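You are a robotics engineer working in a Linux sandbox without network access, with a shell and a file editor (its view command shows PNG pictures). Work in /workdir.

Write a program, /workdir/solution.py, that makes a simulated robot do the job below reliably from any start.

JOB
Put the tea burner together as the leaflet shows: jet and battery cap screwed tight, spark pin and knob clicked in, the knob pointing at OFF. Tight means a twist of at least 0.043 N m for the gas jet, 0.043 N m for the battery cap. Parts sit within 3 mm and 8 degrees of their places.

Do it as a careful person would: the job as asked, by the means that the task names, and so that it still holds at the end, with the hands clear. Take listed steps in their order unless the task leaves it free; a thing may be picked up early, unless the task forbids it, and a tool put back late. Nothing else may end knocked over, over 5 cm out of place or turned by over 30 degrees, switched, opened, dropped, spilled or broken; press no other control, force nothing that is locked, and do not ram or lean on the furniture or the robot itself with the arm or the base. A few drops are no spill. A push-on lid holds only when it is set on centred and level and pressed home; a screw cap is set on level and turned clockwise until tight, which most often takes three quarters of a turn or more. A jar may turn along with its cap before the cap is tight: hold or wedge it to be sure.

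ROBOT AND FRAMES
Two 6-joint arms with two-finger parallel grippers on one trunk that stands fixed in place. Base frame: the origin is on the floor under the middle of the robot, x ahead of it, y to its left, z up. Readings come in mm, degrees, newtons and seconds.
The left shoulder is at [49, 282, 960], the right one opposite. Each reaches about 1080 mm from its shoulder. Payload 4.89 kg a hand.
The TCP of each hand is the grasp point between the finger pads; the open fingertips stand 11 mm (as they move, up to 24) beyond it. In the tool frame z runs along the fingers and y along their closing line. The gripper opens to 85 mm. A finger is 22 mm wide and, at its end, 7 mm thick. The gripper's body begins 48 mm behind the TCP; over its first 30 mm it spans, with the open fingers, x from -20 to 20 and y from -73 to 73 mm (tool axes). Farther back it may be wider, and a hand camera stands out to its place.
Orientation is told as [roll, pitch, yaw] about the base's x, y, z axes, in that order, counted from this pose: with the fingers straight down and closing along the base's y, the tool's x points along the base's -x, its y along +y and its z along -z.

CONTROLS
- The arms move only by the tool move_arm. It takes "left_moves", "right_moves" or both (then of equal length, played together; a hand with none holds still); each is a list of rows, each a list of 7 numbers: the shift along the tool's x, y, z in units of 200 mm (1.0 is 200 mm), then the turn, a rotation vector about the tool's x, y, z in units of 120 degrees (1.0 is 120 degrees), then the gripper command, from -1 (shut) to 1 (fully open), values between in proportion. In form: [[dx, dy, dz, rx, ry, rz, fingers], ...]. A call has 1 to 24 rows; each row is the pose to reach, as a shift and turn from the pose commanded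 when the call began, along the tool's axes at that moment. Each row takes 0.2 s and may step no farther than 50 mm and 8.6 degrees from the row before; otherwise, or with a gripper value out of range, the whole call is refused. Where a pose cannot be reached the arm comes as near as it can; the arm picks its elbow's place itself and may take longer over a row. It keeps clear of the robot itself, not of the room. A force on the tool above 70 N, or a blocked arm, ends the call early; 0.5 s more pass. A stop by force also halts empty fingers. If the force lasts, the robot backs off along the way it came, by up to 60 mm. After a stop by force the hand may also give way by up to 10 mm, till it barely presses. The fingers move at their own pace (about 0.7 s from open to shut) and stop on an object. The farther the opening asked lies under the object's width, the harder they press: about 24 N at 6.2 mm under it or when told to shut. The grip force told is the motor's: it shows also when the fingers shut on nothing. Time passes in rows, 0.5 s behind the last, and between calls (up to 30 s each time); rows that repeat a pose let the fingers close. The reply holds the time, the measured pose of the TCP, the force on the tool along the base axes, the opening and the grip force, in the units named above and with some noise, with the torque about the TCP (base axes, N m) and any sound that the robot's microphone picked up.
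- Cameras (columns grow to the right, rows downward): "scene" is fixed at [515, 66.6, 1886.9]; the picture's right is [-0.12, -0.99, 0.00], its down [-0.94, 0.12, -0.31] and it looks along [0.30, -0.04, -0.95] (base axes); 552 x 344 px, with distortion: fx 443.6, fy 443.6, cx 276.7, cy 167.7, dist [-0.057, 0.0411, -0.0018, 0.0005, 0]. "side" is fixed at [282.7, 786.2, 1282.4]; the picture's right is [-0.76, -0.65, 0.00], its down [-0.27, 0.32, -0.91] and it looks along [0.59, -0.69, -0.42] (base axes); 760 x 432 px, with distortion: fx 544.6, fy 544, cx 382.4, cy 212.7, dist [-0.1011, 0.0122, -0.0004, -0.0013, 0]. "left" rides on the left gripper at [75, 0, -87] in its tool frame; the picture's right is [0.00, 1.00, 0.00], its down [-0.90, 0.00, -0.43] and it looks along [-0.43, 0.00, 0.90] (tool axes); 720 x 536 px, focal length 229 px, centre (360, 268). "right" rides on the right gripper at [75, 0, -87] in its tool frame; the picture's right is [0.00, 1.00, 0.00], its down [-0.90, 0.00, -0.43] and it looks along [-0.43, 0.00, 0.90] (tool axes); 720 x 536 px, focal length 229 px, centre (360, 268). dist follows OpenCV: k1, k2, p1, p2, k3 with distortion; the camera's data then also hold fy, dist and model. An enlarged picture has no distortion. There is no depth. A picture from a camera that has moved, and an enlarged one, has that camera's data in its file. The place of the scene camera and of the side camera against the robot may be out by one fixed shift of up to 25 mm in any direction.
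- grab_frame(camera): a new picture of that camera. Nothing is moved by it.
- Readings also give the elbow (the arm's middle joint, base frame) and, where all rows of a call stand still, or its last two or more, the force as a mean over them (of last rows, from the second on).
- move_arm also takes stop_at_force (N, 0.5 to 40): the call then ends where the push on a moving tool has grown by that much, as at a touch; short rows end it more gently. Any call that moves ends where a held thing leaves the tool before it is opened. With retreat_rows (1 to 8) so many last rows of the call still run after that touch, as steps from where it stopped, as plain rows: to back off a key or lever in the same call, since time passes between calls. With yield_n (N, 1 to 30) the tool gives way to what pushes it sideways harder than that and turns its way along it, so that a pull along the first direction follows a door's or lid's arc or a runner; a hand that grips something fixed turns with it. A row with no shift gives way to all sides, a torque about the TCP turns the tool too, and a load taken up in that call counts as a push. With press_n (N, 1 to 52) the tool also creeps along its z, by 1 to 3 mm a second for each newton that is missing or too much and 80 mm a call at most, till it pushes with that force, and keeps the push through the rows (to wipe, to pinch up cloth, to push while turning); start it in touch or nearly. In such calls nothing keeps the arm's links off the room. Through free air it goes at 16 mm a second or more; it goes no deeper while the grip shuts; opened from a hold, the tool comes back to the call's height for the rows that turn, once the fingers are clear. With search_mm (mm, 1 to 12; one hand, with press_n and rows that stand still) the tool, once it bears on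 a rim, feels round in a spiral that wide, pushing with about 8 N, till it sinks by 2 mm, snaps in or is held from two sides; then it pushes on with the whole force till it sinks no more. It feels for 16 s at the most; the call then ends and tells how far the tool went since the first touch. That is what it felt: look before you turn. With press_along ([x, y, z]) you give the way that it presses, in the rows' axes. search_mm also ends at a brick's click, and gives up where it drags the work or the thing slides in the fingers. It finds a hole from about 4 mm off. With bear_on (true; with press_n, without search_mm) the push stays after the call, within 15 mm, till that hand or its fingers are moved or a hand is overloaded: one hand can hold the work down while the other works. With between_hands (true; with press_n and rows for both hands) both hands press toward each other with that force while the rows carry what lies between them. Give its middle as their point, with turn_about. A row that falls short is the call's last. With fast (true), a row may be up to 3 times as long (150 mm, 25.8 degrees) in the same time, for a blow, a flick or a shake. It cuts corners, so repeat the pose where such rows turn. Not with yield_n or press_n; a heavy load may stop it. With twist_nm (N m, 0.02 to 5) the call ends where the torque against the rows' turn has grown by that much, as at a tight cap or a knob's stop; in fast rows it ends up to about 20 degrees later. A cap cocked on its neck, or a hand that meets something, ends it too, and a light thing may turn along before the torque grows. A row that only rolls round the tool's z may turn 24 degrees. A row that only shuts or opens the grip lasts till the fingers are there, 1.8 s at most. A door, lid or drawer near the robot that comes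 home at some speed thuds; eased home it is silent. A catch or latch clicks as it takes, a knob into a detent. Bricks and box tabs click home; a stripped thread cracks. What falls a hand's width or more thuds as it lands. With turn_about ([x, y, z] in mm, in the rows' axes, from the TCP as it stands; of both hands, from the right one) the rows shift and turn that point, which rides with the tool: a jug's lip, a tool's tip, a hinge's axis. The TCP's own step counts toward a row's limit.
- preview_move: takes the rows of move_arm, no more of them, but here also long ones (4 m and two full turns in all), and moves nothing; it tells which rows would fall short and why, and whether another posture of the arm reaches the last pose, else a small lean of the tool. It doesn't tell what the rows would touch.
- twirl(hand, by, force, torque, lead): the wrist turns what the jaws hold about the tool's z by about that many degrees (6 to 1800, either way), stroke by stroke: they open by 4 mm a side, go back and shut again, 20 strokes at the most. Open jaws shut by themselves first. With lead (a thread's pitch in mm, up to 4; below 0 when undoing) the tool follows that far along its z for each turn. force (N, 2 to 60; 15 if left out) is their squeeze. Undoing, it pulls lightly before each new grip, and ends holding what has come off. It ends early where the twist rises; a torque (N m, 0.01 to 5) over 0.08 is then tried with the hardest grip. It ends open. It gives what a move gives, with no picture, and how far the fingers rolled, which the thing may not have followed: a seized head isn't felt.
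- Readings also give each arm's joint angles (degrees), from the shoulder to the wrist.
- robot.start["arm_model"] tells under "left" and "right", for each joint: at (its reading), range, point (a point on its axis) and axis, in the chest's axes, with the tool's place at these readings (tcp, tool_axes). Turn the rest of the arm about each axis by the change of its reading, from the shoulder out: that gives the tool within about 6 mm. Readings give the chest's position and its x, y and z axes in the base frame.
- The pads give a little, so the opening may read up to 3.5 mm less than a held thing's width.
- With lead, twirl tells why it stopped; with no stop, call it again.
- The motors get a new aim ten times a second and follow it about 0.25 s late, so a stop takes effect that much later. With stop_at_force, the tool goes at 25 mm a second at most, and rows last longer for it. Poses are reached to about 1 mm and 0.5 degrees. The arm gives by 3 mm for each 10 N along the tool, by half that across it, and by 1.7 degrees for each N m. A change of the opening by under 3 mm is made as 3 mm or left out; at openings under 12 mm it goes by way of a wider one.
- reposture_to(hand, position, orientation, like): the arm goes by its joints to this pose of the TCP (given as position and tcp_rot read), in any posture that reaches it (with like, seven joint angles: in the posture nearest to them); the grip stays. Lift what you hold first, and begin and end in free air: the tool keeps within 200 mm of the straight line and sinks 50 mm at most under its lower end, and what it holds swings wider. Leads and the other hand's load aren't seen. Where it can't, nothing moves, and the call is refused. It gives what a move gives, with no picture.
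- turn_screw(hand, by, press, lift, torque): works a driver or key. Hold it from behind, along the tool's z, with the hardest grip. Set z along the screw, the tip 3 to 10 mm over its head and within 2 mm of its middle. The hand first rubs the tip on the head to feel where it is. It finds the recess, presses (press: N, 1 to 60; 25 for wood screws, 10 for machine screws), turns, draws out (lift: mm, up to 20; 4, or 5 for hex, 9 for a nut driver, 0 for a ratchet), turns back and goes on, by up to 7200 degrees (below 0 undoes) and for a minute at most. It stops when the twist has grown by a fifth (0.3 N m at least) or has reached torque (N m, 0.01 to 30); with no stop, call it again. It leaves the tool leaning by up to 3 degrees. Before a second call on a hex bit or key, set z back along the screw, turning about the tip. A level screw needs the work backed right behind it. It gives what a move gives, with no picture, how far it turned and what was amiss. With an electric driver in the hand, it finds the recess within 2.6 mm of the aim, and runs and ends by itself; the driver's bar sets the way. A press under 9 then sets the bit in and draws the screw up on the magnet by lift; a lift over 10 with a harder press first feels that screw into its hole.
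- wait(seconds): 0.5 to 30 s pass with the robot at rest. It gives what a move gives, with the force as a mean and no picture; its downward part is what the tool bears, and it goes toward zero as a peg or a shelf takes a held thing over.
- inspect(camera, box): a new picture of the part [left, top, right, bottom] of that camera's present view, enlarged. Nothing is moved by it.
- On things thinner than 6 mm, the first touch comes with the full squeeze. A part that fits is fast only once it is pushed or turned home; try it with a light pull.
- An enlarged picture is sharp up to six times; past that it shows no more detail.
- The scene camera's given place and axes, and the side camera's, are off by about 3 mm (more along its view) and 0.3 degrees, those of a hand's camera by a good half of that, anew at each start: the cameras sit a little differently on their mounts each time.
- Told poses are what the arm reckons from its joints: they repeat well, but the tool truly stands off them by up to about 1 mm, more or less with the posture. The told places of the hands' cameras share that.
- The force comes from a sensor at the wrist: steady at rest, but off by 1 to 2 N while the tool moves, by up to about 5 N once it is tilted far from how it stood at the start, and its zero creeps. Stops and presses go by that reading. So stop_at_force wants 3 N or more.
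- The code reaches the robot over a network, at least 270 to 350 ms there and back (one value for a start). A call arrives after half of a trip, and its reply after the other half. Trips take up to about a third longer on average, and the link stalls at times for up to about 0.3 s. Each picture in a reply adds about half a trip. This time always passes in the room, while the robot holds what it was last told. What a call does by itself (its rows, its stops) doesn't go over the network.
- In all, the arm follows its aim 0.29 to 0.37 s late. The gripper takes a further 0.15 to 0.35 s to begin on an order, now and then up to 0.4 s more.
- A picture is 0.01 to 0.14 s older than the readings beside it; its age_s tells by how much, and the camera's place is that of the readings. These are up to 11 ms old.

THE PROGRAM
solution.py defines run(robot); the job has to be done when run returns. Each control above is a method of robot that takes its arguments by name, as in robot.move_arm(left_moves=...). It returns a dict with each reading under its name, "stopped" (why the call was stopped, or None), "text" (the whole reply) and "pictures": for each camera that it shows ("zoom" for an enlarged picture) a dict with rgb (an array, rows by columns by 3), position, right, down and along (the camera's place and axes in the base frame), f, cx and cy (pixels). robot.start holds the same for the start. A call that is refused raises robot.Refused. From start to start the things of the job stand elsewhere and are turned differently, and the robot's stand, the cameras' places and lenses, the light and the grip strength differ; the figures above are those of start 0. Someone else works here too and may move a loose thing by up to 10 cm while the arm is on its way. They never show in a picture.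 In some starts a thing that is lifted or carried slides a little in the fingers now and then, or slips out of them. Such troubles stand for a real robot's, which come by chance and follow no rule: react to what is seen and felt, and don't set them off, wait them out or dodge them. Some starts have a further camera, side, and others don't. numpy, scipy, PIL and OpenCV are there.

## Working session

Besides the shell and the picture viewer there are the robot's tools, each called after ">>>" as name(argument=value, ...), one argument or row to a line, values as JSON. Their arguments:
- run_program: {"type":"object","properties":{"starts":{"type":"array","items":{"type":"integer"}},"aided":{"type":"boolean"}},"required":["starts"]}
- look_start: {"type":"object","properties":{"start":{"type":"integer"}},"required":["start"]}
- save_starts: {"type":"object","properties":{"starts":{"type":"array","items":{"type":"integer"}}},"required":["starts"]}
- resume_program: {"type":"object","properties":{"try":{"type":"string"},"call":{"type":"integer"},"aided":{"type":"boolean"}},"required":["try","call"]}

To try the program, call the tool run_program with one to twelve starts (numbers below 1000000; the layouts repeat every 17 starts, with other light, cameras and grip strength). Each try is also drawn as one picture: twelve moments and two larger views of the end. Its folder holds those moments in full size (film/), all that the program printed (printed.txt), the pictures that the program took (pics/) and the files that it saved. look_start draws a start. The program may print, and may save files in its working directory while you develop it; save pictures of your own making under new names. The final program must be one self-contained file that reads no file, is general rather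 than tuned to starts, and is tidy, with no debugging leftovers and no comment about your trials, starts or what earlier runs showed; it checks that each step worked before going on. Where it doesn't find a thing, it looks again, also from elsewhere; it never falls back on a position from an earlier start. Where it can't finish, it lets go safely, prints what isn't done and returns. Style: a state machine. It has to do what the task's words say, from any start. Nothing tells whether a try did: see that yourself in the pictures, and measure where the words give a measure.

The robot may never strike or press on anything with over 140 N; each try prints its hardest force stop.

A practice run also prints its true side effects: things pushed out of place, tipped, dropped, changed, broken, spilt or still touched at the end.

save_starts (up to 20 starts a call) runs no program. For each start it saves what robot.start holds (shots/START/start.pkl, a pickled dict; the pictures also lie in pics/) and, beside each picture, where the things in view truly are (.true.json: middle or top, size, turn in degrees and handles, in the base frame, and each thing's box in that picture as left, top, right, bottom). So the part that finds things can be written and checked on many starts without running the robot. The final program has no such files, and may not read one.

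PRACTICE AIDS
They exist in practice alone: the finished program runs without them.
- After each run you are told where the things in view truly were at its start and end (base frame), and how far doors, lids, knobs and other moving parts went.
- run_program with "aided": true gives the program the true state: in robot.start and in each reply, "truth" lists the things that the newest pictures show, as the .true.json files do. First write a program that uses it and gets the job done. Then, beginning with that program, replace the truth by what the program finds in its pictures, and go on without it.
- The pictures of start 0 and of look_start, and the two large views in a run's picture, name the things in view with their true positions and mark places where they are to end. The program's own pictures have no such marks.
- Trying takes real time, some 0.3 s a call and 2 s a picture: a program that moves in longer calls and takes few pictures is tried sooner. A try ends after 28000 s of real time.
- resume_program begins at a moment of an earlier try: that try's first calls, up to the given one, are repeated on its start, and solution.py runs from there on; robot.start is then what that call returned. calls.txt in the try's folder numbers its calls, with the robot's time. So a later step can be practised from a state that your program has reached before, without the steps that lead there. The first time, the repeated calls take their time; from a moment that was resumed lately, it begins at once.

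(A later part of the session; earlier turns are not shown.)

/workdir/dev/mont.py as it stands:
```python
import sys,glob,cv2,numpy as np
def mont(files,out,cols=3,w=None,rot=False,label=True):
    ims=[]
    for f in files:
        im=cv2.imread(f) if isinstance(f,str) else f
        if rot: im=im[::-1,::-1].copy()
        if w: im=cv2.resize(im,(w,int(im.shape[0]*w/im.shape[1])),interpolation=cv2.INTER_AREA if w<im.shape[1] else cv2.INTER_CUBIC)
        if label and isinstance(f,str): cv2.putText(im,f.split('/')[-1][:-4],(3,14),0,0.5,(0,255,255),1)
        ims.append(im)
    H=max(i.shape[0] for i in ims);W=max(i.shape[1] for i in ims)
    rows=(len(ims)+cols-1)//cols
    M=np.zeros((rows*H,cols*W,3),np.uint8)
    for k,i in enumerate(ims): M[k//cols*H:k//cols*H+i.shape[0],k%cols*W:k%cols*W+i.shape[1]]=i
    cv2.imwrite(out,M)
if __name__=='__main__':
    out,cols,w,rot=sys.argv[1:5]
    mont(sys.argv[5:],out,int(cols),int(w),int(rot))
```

```bash
cd /workdir; sed -n 1,330p solution.py
```

```text
"""Puts the tea burner together as its leaflet shows.

Lengths are in mm, angles in degrees, and a pose is a 4 x 4 matrix in the base frame.
"""
import copy
import functools
import itertools
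import math
from dataclasses import dataclass, replace

import cv2
import numpy as np
from scipy.spatial.transform import Rotation

# ---------------------------------------------------------------- poses

UP = np.array([0.0, 0.0, 1.0])
FINGERS_DOWN = np.diag([-1.0, 1.0, -1.0, 1.0])
NO_POINTS = np.zeros((0, 3))


def shift(x=0.0, y=0.0, z=0.0):
    pose = np.eye(4)
    pose[:3, 3] = x, y, z
    return pose


def turn(x=0.0, y=0.0, z=0.0):
    """The pose turned by this rotation vector."""
    pose = np.eye(4)
    pose[:3, :3] = cv2.Rodrigues(np.radians([x, y, z]).astype(float))[0]
    return pose


def turn_of(pose):
    return np.degrees(Rotation.from_matrix(pose[:3, :3]).as_rotvec())


def inv(pose):
    return np.linalg.inv(pose)


def moved(pose, points):
    return np.asarray(points, float) @ pose[:3, :3].T + pose[:3, 3]


def riding(poses, points):
    """The points as each of the poses carries them."""
    return points @ np.swapaxes(poses[..., :3, :3], -1, -2) + poses[..., None, :3, 3]


def turned_about(pose, point, rotation):
    return shift(*point) @ rotation @ shift(*-np.asarray(point, float)) @ pose


def norm(vector):
    return float(np.linalg.norm(vector))


def unit(vectors):
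    vectors = np.asarray(vectors, float)
    return vectors / (np.linalg.norm(vectors, axis=-1, keepdims=True) + 1e-12)


def some(items, count):
    """At most so many of the items, evenly spread."""
    return np.asarray(items)[np.linspace(0, len(items) - 1, min(count, len(items))).round().astype(int)]


def wrap(angle, period=360.0):
    return (angle + period / 2) % period - period / 2


def heading(vector):
    return math.degrees(math.atan2(vector[1], vector[0]))


def angle_between(a, b):
    return math.degrees(math.acos(np.clip(unit(a) @ unit(b), -1.0, 1.0)))


def tilt_of(pose):
    return angle_between(pose[:3, 2], UP)


def swing(a, b):
    """The shortest turn that takes direction a to direction b."""
    axis = np.cross(a, b)
    if norm(axis) < 1e-9:
        axis = np.cross(a, [0.6, 0.8, 0.0])
    return turn(*unit(axis) * angle_between(a, b))


# ---------------------------------------------------------------- shapes

TABLE, BLACK, GREY, YELLOW, RED, BLUE = range(6)


class Shape:
    """A solid as surface points with their paint, sharp edges, and round walls.

    An edge point is four vectors: its place, its tangent and the normals of the faces that meet there.
    """

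    def __init__(self, *pieces):
        self.points = np.zeros((0, 3))
        self.paint = np.zeros(0, int)
        self.edges = np.zeros((0, 4, 3))
        self.walls = []
        for piece in pieces:
            self.add(piece.points, piece.paint, piece.edges, piece.walls)

    def add(self, points=(), paint=0, edges=(), walls=()):
        points = np.reshape(points, (-1, 3))
        self.points = np.vstack([self.points, points])
        self.paint = np.concatenate([self.paint, np.broadcast_to(paint, len(points))])
        self.edges = np.vstack([self.edges, np.reshape(edges, (-1, 4, 3))])
        self.walls += list(walls)
        return self

    @property
    def middle(self):
        return (self.points.min(0) + self.points.max(0)) / 2

    def at(self, pose):
        walls = [(pose @ frame, a, b) for frame, a, b in self.walls]
        return Shape().add(moved(pose, self.points), self.paint, moved_edges(pose, self.edges), walls)

    def around(self, *angles):
        return Shape(*[self.at(turn(z=a)) for a in angles])

    def where(self, keep):
        on_face = keep(self.points)
        return Shape().add(self.points[on_face], self.paint[on_face], self.edges[keep(self.edges[:, 0])], self.walls)

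    def outline(self, eye):
        """The edges that face the eye, with the sides of the round walls."""
        facing = (self.edges[:, 2:] * unit(eye - self.edges[:, :1])).sum(2).max(1) > 0
        edges = [self.edges[facing]]
        for frame, (r0, z0), (r1, z1) in self.walls:
            ex, ey, ez = moved(inv(frame), eye)
            cosine = (r0 + (r1 - r0) * (ez - z0) / (z1 - z0)) / max(math.hypot(ex, ey), 1e-6)
            for side in (-1, 1) if abs(cosine) < 1 else ():
                bearing = turn(z=heading([ex, ey]) + side * math.degrees(math.acos(cosine)))
                normal = [z1 - z0, 0, r0 - r1]
                edges.append(moved_edges(frame @ bearing, edge_line([r0, 0, z0], [r1, 0, z1], normal, normal)))
        return np.vstack(edges)


def moved_edges(pose, edges):
    edges = edges @ pose[:3, :3].T
    edges[:, 0] += pose[:3, 3]
    return edges


def spaced(a, b, step):
    a, b = np.asarray(a, float), np.asarray(b, float)
    count = max(1, math.ceil(norm(b - a) / step))
    return a + np.outer((np.arange(count) + 0.5) / count, b - a)


def edge_line(a, b, *normals):
    return np.stack(np.broadcast_arrays(spaced(a, b, 0.8), unit(np.subtract(b, a)), *unit(normals)), 1)


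def circle(radius, z, step):
    a = np.linspace(0, 2 * np.pi, max(8, math.ceil(2 * np.pi * radius / step)), endpoint=False)
    return np.stack([radius * np.cos(a), radius * np.sin(a), np.full(len(a), float(z))], 1)


def lathe(paint, *profile, step=0.7):
    """A profile of (radius, height) corners turned round z; an outer wall runs upward."""
    shape = Shape()
    faces = {}
    for a, b in zip(profile, profile[1:]):
        shape.add(np.vstack([circle(r, z, step) for r, z in [a, *spaced(a, b, step), b]]), paint)
        if b[1] > a[1] + 1.5:
            shape.add(walls=[(np.eye(4), a, b)])
        for corner in (a, b):
            faces.setdefault(corner, []).append(unit([b[1] - a[1], a[0] - b[0]]))
    for (r, z), normals in faces.items():
        if r > 0:
            rim = circle(r, z, 0.8)
            outward = unit(rim * [1, 1, 0])
            sides = [n[0] * outward + n[1] * UP for n in (normals[0], normals[-1])]
            shape.add(edges=np.stack([rim, np.cross(UP, outward), *sides], 1))
    return shape


def prism(paint, corners, z0, z1, step=0.7, upright_edges=True):
    """A convex outline, counterclockwise, drawn up from z0 to z1."""
    shape = Shape()
    corners = np.array(corners, float)
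    ends = np.roll(corners, -1, 0)
    normals = unit(np.cross(np.pad(ends - corners, ((0, 0), (0, 1))), UP))
    spans = [spaced([a], [b], step)[:, 0] for a, b in zip(corners.min(0), corners.max(0))]
    face = np.stack(np.meshgrid(*spans), -1).reshape(-1, 2)
    heights = np.linspace(z0, z1, math.ceil((z1 - z0) / step) + 1)
    for a, b, normal, before in zip(corners, ends, normals, np.roll(normals, 1, 0)):
        face = face[(face - a) @ normal[:2] <= 0]
        side = np.vstack([a, spaced(a, b, step)])
        shape.add(np.column_stack([np.tile(side, (len(heights), 1)), np.repeat(heights, len(side))]), paint)
        shape.add(edges=edge_line((*a, z0), (*b, z0), normal, -UP))
        shape.add(edges=edge_line((*a, z1), (*b, z1), normal, UP))
        if upright_edges:
            shape.add(edges=edge_line((*a, z0), (*a, z1), normal, before))
    for z in (z0, z1):
        shape.add(np.column_stack([face, np.full(len(face), float(z))]), paint)
    return shape


def box(paint, x0, x1, y0, y1, z0, z1, step=0.7):
    return prism(paint, [(x0, y0), (x1, y0), (x1, y1), (x0, y1)], z0, z1, step)


def soft_box(paint, x, y, z0, z1, radius):
    """A box round the z axis whose edges are rounded, so that only its outline shows."""
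    shape = Shape()
    x, y, z1 = x - radius, y - radius, z1 - radius
    for a, b, c in radius * np.vstack([np.eye(3), [0.55] * 3]):
        shape.add(box(paint, -x - a, x + a, -y - b, y + b, z0, z1 + c).points, paint)
    corners = np.array([(x, y, z1), (-x, y, z1), (-x, -y, z1), (x, -y, z1)])
    for corner, following in zip(corners, np.roll(corners, 1, 0)):
        for end in (following, [*corner[:2], z0 + radius]):
            shape.add(walls=[(shift(*corner) @ swing(UP, end - corner), (radius, 0), (radius, norm(end - corner)))])
    return shape


def hexagon(across_flats):
    return [moved(turn(z=a), [across_flats / math.sqrt(3), 0, 0])[:2] for a in range(30, 390, 60)]


def rounded(x0, x1, y0, y1, radius):
    middles = [(x1 - radius, y1 - radius), (x0 + radius, y1 - radius),
               (x0 + radius, y0 + radius), (x1 - radius, y0 + radius)]
    return [moved(shift(*m) @ turn(z=90 * k + a), [radius, 0, 0])[:2]
            for k, m in enumerate(middles) for a in (0, 30, 60, 90)]


# ---------------------------------------------------------------- the things of the job
# Each shape stands on z = 0. The body's origin is under its burner, and x points to its back.

DECK, FRONT = 70.0, -169.3
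LABEL = [(FRONT, -100, 24), (FRONT, 100, 24), (FRONT, 100, 54), (FRONT, -100, 54)]
PIN_SOCKET = (36.0, 0.0)
VALVE = (-133.0, -60.0)
BATTERY_TUBE = (-133.0, 65.0)
DIAGONALS = (45, 135, 225, 315)

BODY = Shape(
    prism(GREY, rounded(FRONT, 100.7, -115, 115, 12.5), 8, DECK, 1.4, upright_edges=False).where(lambda p: p[:, 2] > 9),
    *[Shape().add(edges=edge_line(a, b, (-1, 0, 0), (-1, 0, 0))) for a, b in zip(LABEL, np.roll(LABEL, 1, 0))],
    lathe(YELLOW, (6, 0), (6, 27), (0, 27)).at(shift(100, -70, 32) @ turn(y=90)),
    Shape(
        lathe(GREY, (15.9, 0), (15.9, 2.2), (15.1, 3), (9, 3)),
        lathe(YELLOW, (9, 3), (9, 12.2), (8.2, 13), (2.8, 13), (2.8, 16.5), (2, 18.3), (0, 18.3)),
        lathe(BLACK, (6.5, 0.6), (6.5, 8.3), (3.2, 8.3), (2.3, 7.4)).at(shift(*PIN_SOCKET)),
        lathe(GREY, (7.8, 0), (7.8, 4.8), (5.3, 4.9), (4.4, 4)).at(shift(78)).around(*DIAGONALS),
        lathe(GREY, (8, 0), (8, 7.3), (7.1, 8.3), (3, 8.3)).at(shift(*VALVE)),
        lathe(YELLOW, (3, 8.3), (3, 19), (2.1, 20.2), (0, 20.2)).at(shift(*VALVE)),
        lathe(BLACK, (10.5, 0), (10.5, 12), (8.8, 12), (7.8, 11), (7.8, 0)).at(shift(*BATTERY_TUBE)),
    ).at(shift(z=DECK)))

SHAPES = {
    'body': BODY,
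    'gas jet': Shape(
        prism(YELLOW, hexagon(14.2), 0, 10), prism(YELLOW, hexagon(9.6), 10, 11.5).where(lambda p: p[:, 2] > 11.4),
        Shape().add(edges=edge_line((7.1, 4.1, 10), (4.8, 2.8, 11.5), UP, UP)).around(*range(0, 360, 60)),
        lathe(BLACK, (0.7, 11.5), (0, 11.5))),
    'drip ring': Shape(
        lathe(GREY, (53, 0), (63.5, 5.5), (65.5, 16), (63.2, 16), (61.3, 8), (52.4, 2.4), (16.8, 2.4))
        .where(lambda p: np.hypot(p[:, 0] - PIN_SOCKET[0], p[:, 1]) > 7.3),
        lathe(GREY, (7.3, 2.4), (7.2, 2.4)).at(shift(*PIN_SOCKET))),
    'spark pin': Shape(
        lathe(GREY, (0, 0), (1.75, 0), (1.75, 7), (5, 7), (5, 32), (4, 33), (1, 33), (1, 39), (0, 39))),
    'burner cup': lathe(GREY, (9.5, 0), (15, 0), (15, 11.5), (29, 22), (29, 33), (26, 33), (25, 32), (25, 25),
                        (9.5, 25), (9.5, 0)),
    'flame ring': lathe(YELLOW, (18, 0), (24.4, 0), (24.4, 6), (29, 6), (29, 16), (19, 16), (18, 15), (18, 0)),
    'burner cap': lathe(BLACK, (0, 0), (17.2, 0), (17.2, 6), (27, 6), (27, 11), (0, 12)),
    'pan support': Shape(
        lathe(BLACK, (74.5, 9), (81.5, 9), (81.5, 16), (74.5, 16), (74.5, 9)),
        Shape(lathe(BLACK, (0, 0), (3.3, 0), (3.3, 9)).at(shift(78)), box(BLACK, 73, 83, -2.5, 2.5, 16, 52),
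              box(BLACK, 37.5, 83, -2.5, 2.5, 52, 64)).around(*DIAGONALS)),
    'trivet': Shape(
        lathe(GREY, (45, 7), (52, 7), (52, 13), (45, 13), (45, 7)),
        box(GREY, 15.5, 51, -2.3, 2.3, 11, 21).around(0, 90, 180, 270),
        Shape(box(GREY, 45, 52, 3.5, 8, 0, 7), box(GREY, 45, 52, -8, -3.5, 0, 7)).around(*DIAGONALS)),
    'knob collar': lathe(RED, (8.5, 0), (24, 0), (24, 8), (9.3, 8), (8.5, 7), (8.5, 0)),
    'gas knob': Shape(lathe(BLACK, (0, 0), (19, 0), (19, 8), (0, 8)), soft_box(BLACK, 18.8, 5.8, 8, 25.4, 2.8),
                      box(GREY, 3, 17, -1.5, 1.5, 26, 26.1)),
    'battery': Shape(lathe(BLUE, (0, 0), (7.1, 0), (7.1, 34)), lathe(YELLOW, (7.1, 34), (7.1, 49), (2.7, 49)),
                     lathe(GREY, (2.7, 49), (2.7, 50), (0, 50))),
    'battery cap': lathe(BLACK, (0, 19), (11, 19), (11, 0.8), (11.8, 0), (15, 0), (15, 22), (13, 24), (0, 24)),
    'block': Shape(box(YELLOW, -50, 50, -25, 25, 0, 22).where(lambda p: np.hypot(p[:, 0] + 26, p[:, 1]) > 7.5),
                   lathe(YELLOW, (7.6, 22), (7.5, 22)).at(shift(-26)),
                   lathe(YELLOW, (2.5, 22), (2.4, 22)).at(shift(26))),
}


# ---------------------------------------------------------------- fitting shapes to pictures

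class View:
    """A picture with its camera; the camera's x is right, y is down and z is along."""

    def __init__(self, picture, camera, fingers=NO_POINTS):
        self.rgb = np.ascontiguousarray(picture['rgb'])
        self.height, self.width = self.rgb.shape[:2]
        self.focal = float(picture['f'])
        self.centre = np.array([picture['cx'] - 0.5, picture['cy'] - 0.5])
        self.axes, self.eye = camera[:3, :3].T, camera[:3, 3]
        self.tone = np.log(cv2.GaussianBlur(self.rgb.astype(np.float32), (0, 0), 0.8) + 20)
        self.fingers = fingers
        self.cell, self.screen = 1.0, 1e6

    def project(self, points):
        """Pixels and depths of points."""
        local = (points - self.eye) @ self.axes.T
        depth = np.maximum(local[..., 2], 1.0)
        return self.centre + self.focal * local[..., :2] / depth[..., None], depth

    def inside(self, pixels, margin=0):
        return np.all((pixels >= margin) & (pixels <= [self.width - 1 - margin, self.height - 1 - margin]), -1)

    def depth_map(self, cloud, fatten):
        pixels, depth = self.project(cloud)
        keep = self.inside(pixels) & (depth > 1)
        columns, rows = (pixels[keep] / self.cell).astype(int).T
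        nearest = np.full((int(self.height / self.cell) + 1, int(self.width / self.cell) + 1), 1e6, np.float32)
        np.minimum.at(nearest, (rows, columns), depth[keep].astype(np.float32))
        return cv2.erode(nearest, np.ones((2 * fatten + 1,) * 2, np.uint8))
```

>>> run_program(
  starts=[299,301,302,303,304,305,306,308,309,310,311,312],
)

```text
start 299: the program ran to its end; ended at 501 s after 224 calls; force stops 0; side effects: none; picture: runs/050_start299/film.png
truly, at the start (base frame, mm): tea burner body middle [841.0, -125.0, 785.0], turned -93.0 degrees; drip ring middle [896.0, -484.0, 748.0], turned -5.0 degrees; burner cup middle [956.0, -309.0, 756.0], turned 138.0 degrees; flame ring middle [677.0, -314.0, 748.0], turned 142.0 degrees; burner cap middle [770.0, -377.0, 746.0], turned 159.0 degrees; pan support middle [885.0, 232.0, 772.0], turned -155.0 degrees; tea pan trivet middle [655.0, 231.0, 750.0], turned -67.0 degrees; knob collar middle [756.0, -512.0, 744.0], turned -156.0 degrees; battery middle [642.0, 13.0, 765.0], turned -60.0 degrees; gas jet middle [647.0, -213.0, 746.0], turned 151.0 degrees; spark pin middle [694.0, 134.0, 745.0], turned 23.0 degrees; gas knob middle [950.0, 66.0, 753.0], turned -33.0 degrees; battery cap middle [886.0, 75.0, 752.0], turned 148.0 degrees; parts block middle [702.0, 91.0, 751.0], turned -96.0 degrees
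truly, at the end (base frame, mm): tea burner body middle [841.0, -126.0, 785.0], turned -94.0 degrees; drip ring middle [863.0, -127.0, 818.0], turned -94.0 degrees; burner cup middle [863.0, -127.0, 830.0], turned 106.0 degrees; flame ring middle [863.0, -126.0, 848.0], turned 155.0 degrees; burner cap middle [863.0, -127.0, 856.0], turned 170.0 degrees; pan support middle [864.0, -128.0, 842.0], turned 176.0 degrees; tea pan trivet middle [864.0, -127.0, 877.0], turned 176.0 degrees; knob collar middle [726.0, -179.0, 814.0], turned -129.0 degrees; battery middle [734.0, -54.0, 807.0], turned -78.0 degrees; gas jet middle [863.0, -127.0, 829.0], turned -48.0 degrees; spark pin middle [899.0, -129.0, 831.0], turned -178.0 degrees; gas knob middle [726.0, -179.0, 833.0], turned -91.0 degrees; battery cap middle [734.0, -54.0, 826.0], turned -65.0 degrees
The tea burner is put together.

start 301: the program ran to its end; ended at 479 s after 223 calls; force stops 0; side effects: none; picture: runs/050_start301/film.png
truly, at the start (base frame, mm): tea burner body middle [857.0, -69.0, 785.0], turned -94.0 degrees; drip ring middle [870.0, -437.0, 748.0], turned -43.0 degrees; burner cup middle [947.0, -272.0, 756.0], turned -141.0 degrees; flame ring middle [791.0, -262.0, 748.0], turned -178.0 degrees; burner cap middle [697.0, -300.0, 746.0], turned -59.0 degrees; pan support middle [976.0, 346.0, 772.0], turned 126.0 degrees; tea pan trivet middle [780.0, 354.0, 750.0], turned 108.0 degrees; knob collar middle [698.0, -430.0, 744.0], turned 77.0 degrees; battery middle [676.0, -27.0, 765.0], turned -93.0 degrees; gas jet middle [660.0, -228.0, 746.0], turned -51.0 degrees; spark pin middle [768.0, 189.0, 745.0], turned 81.0 degrees; gas knob middle [968.0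, 153.0, 753.0], turned -2.0 degrees; battery cap middle [905.0, 117.0, 752.0], turned 34.0 degrees; parts block middle [725.0, 130.0, 751.0], turned -90.0 degrees
truly, at the end (base frame, mm): tea burner body middle [857.0, -69.0, 785.0], turned -94.0 degrees; drip ring middle [879.0, -71.0, 818.0], turned -94.0 degrees; burner cup middle [879.0, -71.0, 830.0], turned -130.0 degrees; flame ring middle [879.0, -71.0, 848.0], turned -167.0 degrees; burner cap middle [880.0, -71.0, 856.0], turned -49.0 degrees; pan support middle [879.0, -70.0, 842.0], turned 176.0 degrees; tea pan trivet middle [880.0, -69.0, 877.0], turned 86.0 degrees; knob collar middle [742.0, -121.0, 814.0], turned 103.0 degrees; battery middle [751.0, 3.0, 807.0], turned -82.0 degrees; gas jet middle [880.0, -71.0, 829.0], turned 71.0 degrees; spark pin middle [916.0, -73.0, 830.0], turned 174.0 degrees; gas knob middle [743.0, -121.0, 832.0], turned -94.0 degrees; battery cap middle [751.0, 3.0, 826.0], turned 180.0 degrees
The tea burner is put together.

start 302: the program ran to its end; ended at 576 s after 253 calls; force stops 0; side effects: none; picture: runs/050_start302/film.png
truly, at the start (base frame, mm): tea burner body middle [858.0, -20.0, 785.0], turned -93.0 degrees; drip ring middle [1041.0, -381.0, 748.0], turned 166.0 degrees; burner cup middle [783.0, -239.0, 756.0], turned -155.0 degrees; flame ring middle [786.0, -347.0, 748.0], turned 13.0 degrees; burner cap middle [893.0, -203.0, 746.0], turned 95.0 degrees; pan support middle [874.0, 352.0, 772.0], turned 166.0 degrees; tea pan trivet middle [688.0, 341.0, 750.0], turned 81.0 degrees; knob collar middle [863.0, -466.0, 744.0], turned -69.0 degrees; battery middle [654.0, 105.0, 765.0], turned -110.0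 degrees; gas jet middle [676.0, -2.0, 746.0], turned 124.0 degrees; spark pin middle [765.0, 195.0, 774.0], turned -86.0 degrees; gas knob middle [982.0, 202.0, 753.0], turned -80.0 degrees; battery cap middle [850.0, 170.0, 752.0], turned -29.0 degrees; parts block middle [740.0, 193.0, 751.0], turned -86.0 degrees
truly, at the end (base frame, mm): tea burner body middle [858.0, -20.0, 785.0], turned -93.0 degrees; drip ring middle [880.0, -22.0, 818.0], turned -93.0 degrees; burner cup middle [881.0, -21.0, 830.0], turned -123.0 degrees; flame ring middle [881.0, -21.0, 848.0], turned 39.0 degrees; burner cap middle [880.0, -21.0, 856.0], turned 61.0 degrees; pan support middle [881.0, -22.0, 842.0], turned 177.0 degrees; tea pan trivet middle [882.0, -22.0, 877.0], turned 87.0 degrees; knob collar middle [744.0, -75.0, 814.0], turned -41.0 degrees; battery middle [750.0, 50.0, 807.0], turned -114.0 degrees; gas jet middle [880.0, -21.0, 829.0], turned 177.0 degrees; spark pin middle [916.0, -23.0, 831.0], turned -108.0 degrees; gas knob middle [745.0, -75.0, 832.0], turned -93.0 degrees; battery cap middle [751.0, 50.0, 826.0], turned 118.0 degrees
The tea burner is put together.

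start 303: the program ran to its end; ended at 747 s after 311 calls; force stops 0; side effects: none; picture: runs/050_start303/film.png
truly, at the start (base frame, mm): tea burner body middle [859.0, -174.0, 785.0], turned -89.0 degrees; drip ring middle [1018.0, -501.0, 748.0], turned -138.0 degrees; burner cup middle [816.0, -350.0, 756.0], turned -134.0 degrees; flame ring middle [692.0, -495.0, 748.0], turned -143.0 degrees; burner cap middle [829.0, -445.0, 746.0], turned -94.0 degrees; pan support middle [927.0, 235.0, 772.0], turned -82.0 degrees; tea pan trivet middle [697.0, 191.0, 750.0], turned -93.0 degrees; knob collar middle [794.0, -564.0, 744.0], turned -28.0 degrees; battery middle [681.0, -25.0, 765.0], turned 43.0 degrees; gas jet middle [692.0, -424.0, 746.0], turned 103.0 degrees; gas knob middle [984.0, -13.0, 753.0], turned 41.0 degrees; battery cap middle [871.0, -10.0, 752.0], turned -176.0 degrees; parts block middle [799.0, 79.0, 751.0], turned -106.0 degrees
truly, at the end (base frame, mm): tea burner body middle [859.0, -175.0, 785.0], turned -89.0 degrees; drip ring middle [880.0, -175.0, 818.0], turned -89.0 degrees; burner cup middle [881.0, -174.0, 830.0], turned -73.0 degrees; flame ring middle [881.0, -174.0, 848.0], turned -127.0 degrees; burner cap middle [881.0, -174.0, 856.0], turned -86.0 degrees; pan support middle [880.0, -174.0, 842.0], turned -89.0 degrees; tea pan trivet middle [881.0, -174.0, 877.0], turned -179.0 degrees; knob collar middle [749.0, -238.0, 814.0], turned -13.0 degrees; battery middle [747.0, -112.0, 807.0], turned 44.0 degrees; gas jet middle [881.0, -174.0, 829.0], turned -103.0 degrees; gas knob middle [750.0, -237.0, 832.0], turned -89.0 degrees; battery cap middle [746.0, -112.0, 826.0], turned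 -9.0 degrees
The tea burner is put together.

start 304: the program ran to its end; ended at 597 s after 264 calls; force stops 0; side effects: none; picture: runs/050_start304/film.png
truly, at the start (base frame, mm): tea burner body middle [874.0, -88.0, 785.0], turned -89.0 degrees; drip ring middle [913.0, -513.0, 748.0], turned -180.0 degrees; burner cup middle [859.0, -379.0, 756.0], turned -6.0 degrees; flame ring middle [673.0, -367.0, 748.0], turned 42.0 degrees; burner cap middle [782.0, -334.0, 746.0], turned -8.0 degrees; pan support middle [953.0, 329.0, 772.0], turned -129.0 degrees; tea pan trivet middle [760.0, 247.0, 750.0], turned -83.0 degrees; knob collar middle [782.0, -408.0, 744.0], turned 81.0 degrees; battery middle [692.0, 146.0, 765.0], turned -4.0 degrees; gas jet middle [669.0, -160.0, 746.0], turned 66.0 degrees; spark pin middle [828.0, 90.0, 745.0], turned 123.0 degrees; gas knob middle [1019.0, 100.0, 753.0], turned -169.0 degrees; battery cap middle [898.0, 145.0, 752.0], turned -14.0 degrees; parts block middle [725.0, 80.0, 751.0], turned -90.0 degrees
truly, at the end (base frame, mm): tea burner body middle [873.0, -88.0, 785.0], turned -89.0 degrees; drip ring middle [895.0, -89.0, 818.0], turned -89.0 degrees; burner cup middle [897.0, -88.0, 830.0], turned -13.0 degrees; flame ring middle [897.0, -87.0, 848.0], turned 72.0 degrees; burner cap middle [897.0, -88.0, 856.0], turned 8.0 degrees; pan support middle [896.0, -88.0, 842.0], turned -179.0 degrees; tea pan trivet middle [897.0, -88.0, 877.0], turned -89.0 degrees; knob collar middle [763.0, -150.0, 814.0], turned 113.0 degrees; battery middle [762.0, -25.0, 807.0], turned -18.0 degrees; gas jet middle [896.0, -88.0, 829.0], turned 120.0 degrees; spark pin middle [932.0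, -87.0, 830.0], turned 103.0 degrees; gas knob middle [764.0, -150.0, 832.0], turned -89.0 degrees; battery cap middle [762.0, -25.0, 826.0], turned 137.0 degrees
The tea burner is put together.

start 305: the program ran to its end; ended at 498 s after 233 calls; force stops 0; side effects: none; picture: runs/050_start305/film.png
truly, at the start (base frame, mm): tea burner body middle [875.0, -45.0, 785.0], turned -86.0 degrees; drip ring middle [947.0, -401.0, 748.0], turned -68.0 degrees; burner cup middle [1026.0, -248.0, 756.0], turned 170.0 degrees; flame ring middle [907.0, -233.0, 748.0], turned 30.0 degrees; burner cap middle [813.0, -261.0, 746.0], turned 165.0 degrees; pan support middle [1058.0, 340.0, 772.0], turned 13.0 degrees; tea pan trivet middle [820.0, 403.0, 750.0], turned 129.0 degrees; knob collar middle [823.0, -538.0, 744.0], turned -55.0 degrees; battery middle [685.0, 244.0, 765.0], turned -179.0 degrees; gas jet middle [739.0, -197.0, 746.0], turned 174.0 degrees; spark pin middle [788.0, 184.0, 745.0], turned 109.0 degrees; gas knob middle [966.0, 190.0, 753.0], turned -50.0 degrees; battery cap middle [926.0, 122.0, 752.0], turned 127.0 degrees; parts block middle [775.0, 130.0, 751.0], turned -90.0 degrees
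truly, at the end (base frame, mm): tea burner body middle [874.0, -45.0, 785.0], turned -86.0 degrees; drip ring middle [897.0, -45.0, 818.0], turned -86.0 degrees; burner cup middle [897.0, -44.0, 830.0], turned 140.0 degrees; flame ring middle [898.0, -44.0, 848.0], turned 3.0 degrees; burner cap middle [898.0, -44.0, 856.0], turned -176.0 degrees; pan support middle [897.0, -45.0, 842.0], turned 4.0 degrees; tea pan trivet middle [897.0, -45.0, 877.0], turned 94.0 degrees; knob collar middle [767.0, -112.0, 814.0], turned -21.0 degrees; battery middle [760.0, 12.0, 807.0], turned 154.0 degrees; gas jet middle [897.0, -44.0, 829.0], turned 168.0 degrees; spark pin middle [933.0, -42.0, 830.0], turned -179.0 degrees; gas knob middle [768.0, -112.0, 832.0], turned -87.0 degrees; battery cap middle [760.0, 12.0, 826.0], turned -18.0 degrees
The tea burner is put together.

start 306: the program ran to its end; ended at 508 s after 239 calls; force stops 0; side effects: none; picture: runs/050_start306/film.png
truly, at the start (base frame, mm): tea burner body middle [888.0, 50.0, 785.0], turned -90.0 degrees; drip ring middle [853.0, -374.0, 748.0], turned -171.0 degrees; burner cup middle [955.0, -142.0, 756.0], turned 79.0 degrees; flame ring middle [819.0, -124.0, 748.0], turned 178.0 degrees; burner cap middle [850.0, -230.0, 746.0], turned -155.0 degrees; pan support middle [1040.0, 400.0, 772.0], turned 1.0 degrees; tea pan trivet middle [858.0, 390.0, 750.0], turned -70.0 degrees; knob collar middle [706.0, -282.0, 744.0], turned 166.0 degrees; battery middle [700.0, 120.0, 765.0], turned 123.0 degrees; gas jet middle [763.0, -181.0, 746.0], turned -120.0 degrees; spark pin middle [754.0, 219.0, 745.0], turned 161.0 degrees; gas knob middle [900.0, 252.0, 753.0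], turned -8.0 degrees; battery cap middle [845.0, 197.0, 752.0], turned 84.0 degrees; parts block middle [743.0, 254.0, 751.0], turned -101.0 degrees
truly, at the end (base frame, mm): tea burner body middle [887.0, 50.0, 785.0], turned -90.0 degrees; drip ring middle [910.0, 50.0, 818.0], turned -90.0 degrees; burner cup middle [910.0, 50.0, 830.0], turned 94.0 degrees; flame ring middle [910.0, 50.0, 848.0], turned 148.0 degrees; burner cap middle [910.0, 50.0, 856.0], turned -124.0 degrees; pan support middle [909.0, 50.0, 842.0], turned 0.0 degrees; tea pan trivet middle [910.0, 49.0, 877.0], turned -90.0 degrees; knob collar middle [776.0, -10.0, 814.0], turned -179.0 degrees; battery middle [776.0, 115.0, 807.0], turned 123.0 degrees; gas jet middle [910.0, 50.0, 829.0], turned -15.0 degrees; spark pin middle [946.0, 50.0, 830.0], turned 93.0 degrees; gas knob middle [777.0, -10.0, 832.0], turned -90.0 degrees; battery cap middle [777.0, 115.0, 826.0], turned -52.0 degrees
The tea burner is put together.

start 308: the program ran to its end; ended at 702 s after 280 calls; force stops 0; side effects: none; picture: runs/050_start308/film.png
truly, at the start (base frame, mm): tea burner body middle [838.0, 50.0, 785.0], turned -90.0 degrees; drip ring middle [1001.0, -291.0, 748.0], turned 156.0 degrees; burner cup middle [902.0, -140.0, 756.0], turned -32.0 degrees; flame ring middle [796.0, -133.0, 748.0], turned -128.0 degrees; burner cap middle [737.0, -301.0, 746.0], turned 66.0 degrees; pan support middle [902.0, 448.0, 772.0], turned -177.0 degrees; tea pan trivet middle [697.0, 433.0, 750.0], turned -171.0 degrees; knob collar middle [1000.0, -119.0, 744.0], turned 45.0 degrees; battery middle [667.0, 80.0, 765.0], turned -176.0 degrees; gas jet middle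 [667.0, -122.0, 746.0], turned -8.0 degrees; spark pin middle [667.0, 160.0, 745.0], turned 138.0 degrees; gas knob middle [952.0, 211.0, 753.0], turned -92.0 degrees; battery cap middle [885.0, 260.0, 752.0], turned 108.0 degrees; parts block middle [725.0, 230.0, 751.0], turned -90.0 degrees
truly, at the end (base frame, mm): tea burner body middle [838.0, 50.0, 785.0], turned -90.0 degrees; drip ring middle [860.0, 49.0, 818.0], turned -90.0 degrees; burner cup middle [861.0, 50.0, 830.0], turned -5.0 degrees; flame ring middle [861.0, 49.0, 848.0], turned -87.0 degrees; burner cap middle [861.0, 50.0, 856.0], turned 96.0 degrees; pan support middle [860.0, 49.0, 842.0], turned 90.0 degrees; tea pan trivet middle [860.0, 49.0, 877.0], turned 180.0 degrees; knob collar middle [727.0, -11.0, 814.0], turned 16.0 degrees; battery middle [727.0, 115.0, 807.0], turned 168.0 degrees; gas jet middle [860.0, 50.0, 829.0], turned -135.0 degrees; spark pin middle [896.0, 50.0, 831.0], turned 176.0 degrees; gas knob middle [727.0, -10.0, 832.0], turned -90.0 degrees; battery cap middle [727.0, 115.0, 826.0], turned -117.0 degrees
The tea burner is put together.

start 309: the program ran to its end; ended at 506 s after 249 calls; force stops 0; side effects: none; picture: runs/050_start309/film.png
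truly, at the start (base frame, mm): tea burner body middle [892.0, 58.0, 785.0], turned -90.0 degrees; drip ring middle [967.0, -253.0, 748.0], turned -110.0 degrees; burner cup middle [747.0, -209.0, 756.0], turned -82.0 degrees; flame ring middle [766.0, -326.0, 748.0], turned -15.0 degrees; burner cap middle [834.0, -224.0, 746.0], turned -94.0 degrees; pan support middle [998.0, 361.0, 772.0], turned -81.0 degrees; tea pan trivet middle [774.0, 398.0, 750.0], turned -157.0 degrees; knob collar middle [779.0, -460.0, 744.0], turned -38.0 degrees; battery middle [710.0, 172.0, 765.0], turned 14.0 degrees; gas jet middle [738.0, -119.0, 746.0], turned 43.0 degrees; spark pin middle [733.0, 288.0, 745.0], turned 174.0 degrees; gas knob middle [941.0, 224.0, 753.0], turned 130.0 degrees; battery cap middle [845.0, 229.0, 752.0], turned 16.0 degrees; parts block middle [737.0, 253.0, 751.0], turned -74.0 degrees
truly, at the end (base frame, mm): tea burner body middle [891.0, 58.0, 785.0], turned -90.0 degrees; drip ring middle [913.0, 58.0, 818.0], turned -90.0 degrees; burner cup middle [913.0, 59.0, 830.0], turned -22.0 degrees; flame ring middle [914.0, 58.0, 848.0], turned -1.0 degrees; burner cap middle [913.0, 59.0, 856.0], turned -79.0 degrees; pan support middle [914.0, 59.0, 842.0], turned -90.0 degrees; tea pan trivet middle [914.0, 59.0, 877.0], turned 180.0 degrees; knob collar middle [780.0, -1.0, 814.0], turned -9.0 degrees; battery middle [780.0, 124.0, 807.0], turned 14.0 degrees; gas jet middle [914.0, 58.0, 829.0], turned 60.0 degrees; spark pin middle [950.0, 58.0, 830.0], turned -146.0 degrees; gas knob middle [781.0, -2.0, 832.0], turned -90.0 degrees; battery cap middle [781.0, 123.0, 826.0], turned -149.0 degrees
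The tea burner is put together.

start 310: the program ran to its end; ended at 703 s after 315 calls; force stops 0; side effects: none; picture: runs/050_start310/film.png
truly, at the start (base frame, mm): tea burner body middle [876.0, -74.0, 785.0], turned -92.0 degrees; drip ring middle [974.0, -521.0, 748.0], turned 70.0 degrees; burner cup middle [956.0, -364.0, 756.0], turned 106.0 degrees; flame ring middle [744.0, -331.0, 748.0], turned 17.0 degrees; burner cap middle [854.0, -265.0, 746.0], turned -88.0 degrees; pan support middle [960.0, 335.0, 772.0], turned 55.0 degrees; tea pan trivet middle [768.0, 324.0, 750.0], turned 173.0 degrees; knob collar middle [714.0, -420.0, 744.0], turned 141.0 degrees; battery middle [744.0, 77.0, 765.0], turned 66.0 degrees; gas jet middle [792.0, -238.0, 746.0], turned -129.0 degrees; spark pin middle [784.0, 131.0, 745.0], turned -113.0 degrees; gas knob middle [1063.0, 151.0, 753.0], turned -48.0 degrees; battery cap middle [924.0, 152.0, 752.0], turned 8.0 degrees; parts block middle [767.0, 167.0, 751.0], turned -99.0 degrees
truly, at the end (base frame, mm): tea burner body middle [876.0, -74.0, 785.0], turned -92.0 degrees; drip ring middle [898.0, -75.0, 818.0], turned -92.0 degrees; burner cup middle [899.0, -75.0, 830.0], turned 119.0 degrees; flame ring middle [898.0, -75.0, 848.0], turned 30.0 degrees; burner cap middle [898.0, -75.0, 856.0], turned -90.0 degrees; pan support middle [898.0, -76.0, 842.0], turned -2.0 degrees; tea pan trivet middle [899.0, -76.0, 877.0], turned 178.0 degrees; knob collar middle [763.0, -130.0, 814.0], turned 170.0 degrees; battery middle [768.0, -5.0, 807.0], turned 109.0 degrees; gas jet middle [899.0, -75.0, 829.0], turned 43.0 degrees; spark pin middle [935.0, -76.0, 831.0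], turned -172.0 degrees; gas knob middle [764.0, -130.0, 832.0], turned -99.0 degrees; battery cap middle [768.0, -5.0, 826.0], turned 156.0 degrees
The tea burner is put together.

start 311: the program ran to its end; ended at 612 s after 271 calls; force stops 0; side effects: none; picture: runs/050_start311/film.png
truly, at the start (base frame, mm): tea burner body middle [888.0, -100.0, 785.0], turned -90.0 degrees; drip ring middle [978.0, -436.0, 748.0], turned -10.0 degrees; burner cup middle [813.0, -498.0, 756.0], turned 117.0 degrees; flame ring middle [942.0, -288.0, 748.0], turned -65.0 degrees; burner cap middle [832.0, -367.0, 746.0], turned 9.0 degrees; pan support middle [1102.0, 149.0, 772.0], turned -127.0 degrees; tea pan trivet middle [851.0, 278.0, 750.0], turned -9.0 degrees; knob collar middle [721.0, -483.0, 744.0], turned 131.0 degrees; battery middle [693.0, -7.0, 765.0], turned -22.0 degrees; gas jet middle [701.0, -249.0, 746.0], turned 133.0 degrees; spark pin middle [780.0, 66.0, 745.0], turned -101.0 degrees; gas knob middle [945.0, 87.0, 753.0], turned 78.0 degrees; battery cap middle [900.0, 152.0, 752.0], turned 69.0 degrees; parts block middle [751.0, 95.0, 751.0], turned -71.0 degrees
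truly, at the end (base frame, mm): tea burner body middle [887.0, -100.0, 785.0], turned -90.0 degrees; drip ring middle [909.0, -100.0, 818.0], turned -91.0 degrees; burner cup middle [910.0, -100.0, 830.0], turned 147.0 degrees; flame ring middle [910.0, -100.0, 848.0], turned -96.0 degrees; burner cap middle [910.0, -99.0, 856.0], turned 24.0 degrees; pan support middle [910.0, -100.0, 842.0], turned -180.0 degrees; tea pan trivet middle [910.0, -100.0, 877.0], turned 0.0 degrees; knob collar middle [776.0, -160.0, 814.0], turned 161.0 degrees; battery middle [777.0, -35.0, 807.0], turned -39.0 degrees; gas jet middle [910.0, -100.0, 829.0], turned -151.0 degrees; spark pin middle [946.0, -100.0, 830.0], turned 104.0 degrees; gas knob middle [777.0, -160.0, 832.0], turned -90.0 degrees; battery cap middle [777.0, -35.0, 826.0], turned -142.0 degrees
The tea burner is put together.

start 312: the program ran to its end; ended at 640 s after 274 calls; force stops 0; side effects: none; picture: runs/050_start312/film.png
truly, at the start (base frame, mm): tea burner body middle [854.0, -104.0, 785.0], turned -95.0 degrees; drip ring middle [1027.0, -475.0, 748.0], turned 171.0 degrees; burner cup middle [850.0, -304.0, 756.0], turned 41.0 degrees; flame ring middle [719.0, -368.0, 748.0], turned -61.0 degrees; burner cap middle [848.0, -503.0, 746.0], turned -130.0 degrees; pan support middle [915.0, 335.0, 772.0], turned 8.0 degrees; tea pan trivet middle [717.0, 237.0, 750.0], turned 79.0 degrees; knob collar middle [734.0, -281.0, 744.0], turned 85.0 degrees; battery middle [661.0, 39.0, 765.0], turned -6.0 degrees; gas jet middle [649.0, -329.0, 746.0], turned 5.0 degrees; spark pin middle [797.0, 87.0, 745.0], turned -156.0 degrees; gas knob middle [964.0, 87.0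, 753.0], turned -65.0 degrees; battery cap middle [877.0, 152.0, 752.0], turned 45.0 degrees; parts block middle [737.0, 113.0, 751.0], turned -119.0 degrees
truly, at the end (base frame, mm): tea burner body middle [854.0, -104.0, 785.0], turned -95.0 degrees; drip ring middle [876.0, -107.0, 818.0], turned -94.0 degrees; burner cup middle [877.0, -106.0, 830.0], turned 51.0 degrees; flame ring middle [876.0, -106.0, 848.0], turned -52.0 degrees; burner cap middle [876.0, -106.0, 856.0], turned -105.0 degrees; pan support middle [877.0, -106.0, 842.0], turned -5.0 degrees; tea pan trivet middle [878.0, -106.0, 877.0], turned -5.0 degrees; knob collar middle [738.0, -155.0, 814.0], turned 51.0 degrees; battery middle [750.0, -30.0, 807.0], turned -24.0 degrees; gas jet middle [876.0, -106.0, 829.0], turned -154.0 degrees; spark pin middle [912.0, -109.0, 830.0], turned -151.0 degrees; gas knob middle [739.0, -155.0, 832.0], turned -95.0 degrees; battery cap middle [749.0, -30.0, 826.0], turned -170.0 degrees
The tea burner is put together.
```

```bash
cd /workdir/runs/050_start310; ls pics | grep png | tail -32 | tr '\n' ' '; echo; sed -n '225,290p' calls.txt | cut -c1-110
```

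```text
234_zoom.png 237_zoom.png 239_zoom.png 243_zoom.png 248_zoom.png 249_zoom.png 254_zoom.png 257_zoom.png 262_zoom.png 263_zoom.png 268_zoom.png 272_zoom.png 277_zoom.png 278_zoom.png 283_zoom.png 287_zoom.png 290_zoom.png 293_zoom.png 298_zoom.png 299_zoom.png 306_zoom.png 310_zoom.png 311_zoom.png 313_zoom.png 317_zoom.png 321_zoom.png 322_zoom.png 328_zoom.png 331_zoom.png 335_zoom.png 336_zoom.png 358_zoom.png 
225 504.4 s inspect
226 506.1 s move_arm
227 509.2 s move_arm
228 510.8 s move_arm
229 512.2 s move_arm
230 512.5 s inspect
231 517.3 s move_arm
232 517.6 s preview_move
233 520.9 s move_arm
234 521.2 s inspect
235 523.6 s move_arm
236 526.6 s move_arm
237 530.2 s move_arm
238 530.5 s inspect
239 531.2 s inspect
240 532.8 s move_arm
241 535.9 s move_arm
242 537.5 s move_arm
243 538.8 s move_arm
244 539.1 s inspect
245 543.0 s move_arm
246 543.4 s preview_move
247 547.0 s move_arm
248 547.4 s inspect
249 549.6 s preview_move
250 551.4 s move_arm
251 551.8 s inspect
252 554.3 s preview_move
253 556.1 s move_arm
254 556.5 s inspect
255 560.1 s move_arm
256 562.5 s move_arm
257 566.7 s move_arm
258 567.1 s inspect
259 567.7 s inspect
260 569.2 s move_arm
261 571.0 s move_arm
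262 576.3 s move_arm
263 579.3 s move_arm
264 580.8 s move_arm
265 582.2 s move_arm
266 582.5 s inspect
267 586.7 s move_arm
268 589.7 s move_arm
269 590.0 s inspect
270 590.7 s inspect
271 593.5 s move_arm
272 593.8 s inspect
273 607.3 s move_arm
274 607.8 s preview_move
275 611.0 s move_arm
276 611.3 s inspect
277 614.1 s move_arm
278 615.8 s move_arm
279 619.0 s move_arm
280 619.4 s inspect
281 619.9 s inspect
282 621.5 s move_arm
283 626.8 s move_arm
284 628.3 s move_arm
285 629.7 s move_arm
286 630.0 s inspect
287 631.5 s preview_move
288 633.4 s move_arm
289 633.8 s inspect
290 636.1 s move_arm
```

```bash
cd /workdir/dev; grep -n -A16 "^def knob_grips" p6_plan.py; python - <<'E'
import glob,re
for f in sorted(glob.glob('../runs/04[5-9]*/log.txt')):
    L=open(f).read()
    i=L.rfind('HELD gas knob'); 
    h=re.findall(r'(?:HELD|SLID) gas knob .*yaw (\S+) tilt (\S+)\] (\S+) moved .* turn \[.*, (\S+)\]',L); c=re.findall(r'CHECK gas knob .*yaw (\S+) tilt \S+\] (\S+) moved .* turn \[.*, (\S+)\]',L); b=re.findall(r'MATE body .*yaw (\S+) ',L)
    if c: print(f[8:-8],'held turn',[x[3] for x in h],'check turn',[(x[2],x[1]) for x in c],end=' | ')
E
```

```text
45:def knob_grips():
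46-    """Across the knob's bar, or round its skirt where the pads miss the bar's corners, which would turn it."""
47-    grips = pinches((0, 0, 19), 11.5, 13, BOTH_WAYS)
48-    for yaws, cost in (((0, 15, 30, 45, 90, 135, 150, 165), 2), ((59, 121), 6)):
49-        grips += about_axis(pinches((0, 0, 5), 38, 1.5, yaws, LEANS[::2] + (-40, -47), cost=cost), BOTH_WAYS)
50-    return grips
51-
52-
53-def on_deck(x, y, z):
54-    return shift(x, y, DECK + z)
55-
56-
57-@dataclass
58-class Part:
59-    """One step of the leaflet."""
60-    name: str
61-    seat: np.ndarray            # its pose on the body
045_start250 held turn ['-0.0'] check turn [('-2.2', '0.82')] | 045_start251 held turn ['0.0'] check turn [('-0.2', '0.89')] | 045_start252 held turn ['-0.1'] check turn [('-0.3', '0.90')] | 045_start253 held turn ['-0.9'] check turn [('0.9', '0.75')] | 045_start254 held turn ['0.1'] check turn [('-0.6', '0.90')] | 045_start255 held turn ['0.2'] check turn [('0.2', '0.92')] | 045_start256 held turn ['-0.1'] check turn [('-0.2', '0.90')] | 045_start257 held turn ['0.6'] check turn [('0.9', '0.82')] | 045_start258 held turn ['-0.7'] check turn [('-0.4', '0.80')] | 045_start259 held turn ['0.5'] check turn [('-1.6', '0.77')] | 045_start260 held turn ['-0.1'] check turn [('-0.1', '0.88')] | 045_start261 held turn ['-0.0'] check turn [('-0.5', '0.89')] | 047_start274 held turn ['1.7'] check turn [('1.2', '0.83')] | 047_start275 held turn ['0.2'] check turn [('-0.5', '0.84')] | 047_start276 held turn ['0.0'] check turn [('-2.4', '0.76')] | 047_start277 held turn ['0.2'] check turn [('-0.0', '0.90')] | 047_start278 held turn ['-0.2'] check turn [('0.2', '0.90')] | 047_start279 held turn ['-0.9'] check turn [('1.9', '0.76')] | 047_start280 held turn ['-0.4'] check turn [('1.0', '0.75')]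 | 047_start281 held turn ['-0.2'] check turn [('0.4', '0.92')] | 047_start282 held turn ['-0.1'] check turn [('-2.3', '0.74')] | 047_start284 held turn ['-0.2'] check turn [('-1.8', '0.83')] | 047_start285 held turn ['0.2'] check turn [('-0.1', '0.86')] | 048_start283 held turn ['-0.6'] check turn [('1.3', '0.69')] | 048_start290 held turn ['0.2'] check turn [('-0.2', '0.90')] | 048_start292 held turn ['0.2'] check turn [('-1.2', '0.80')] | 048_start300 held turn ['0.7'] check turn [('-0.4', '0.69')] | 048_start307 held turn ['-0.2'] check turn [('0.0', '0.89')] | 048_start317 held turn ['-1.0'] check turn [('2.1', '0.66')] | 048_start334 held turn ['-0.3'] check turn [('0.5', '0.68')] | 048_start351 held turn ['0.3'] check turn [('-0.3', '0.73')] | 049_start286 held turn ['0.2'] check turn [('-0.3', '0.88')] | 049_start287 held turn ['-0.7'] check turn [('0.5', '0.67')] | 049_start288 held turn ['0.3'] check turn [('-0.1', '0.89')] | 049_start289 held turn ['0.2'] check turn [('-0.2', '0.89')] | 049_start291 held turn ['1.2'] check turn [('-1.2', '0.83')] | 049_start293 held turn ['0.6'] check turn [('-1.3', '0.73')] | 049_start294 held turn ['-0.3'] check turn [('0.1', '0.88')] | 049_start295 held turn ['0.1'] check turn [('-0.1', '0.88')] | 049_start296 held turn ['-1.2'] check turn [('1.3', '0.83')] | 049_start297 held turn ['0.1'] check turn [('1.0', '0.76')] | 049_start298 held turn ['-0.1'] check turn [('-0.3', '0.89')] | 049_start368 held turn ['0.9'] check turn [('-1.2', '0.76')] | 
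```

```bash
cd /workdir/dev; P=../runs/050_start310/pics; python mont.py /tmp/m.png 4 330 1 $P/287_zoom.png $P/290_zoom.png $P/293_zoom.png $P/298_zoom.png $P/306_zoom.png $P/311_zoom.png $P/313_zoom.png $P/317_zoom.png
```

```text
(no output)
```

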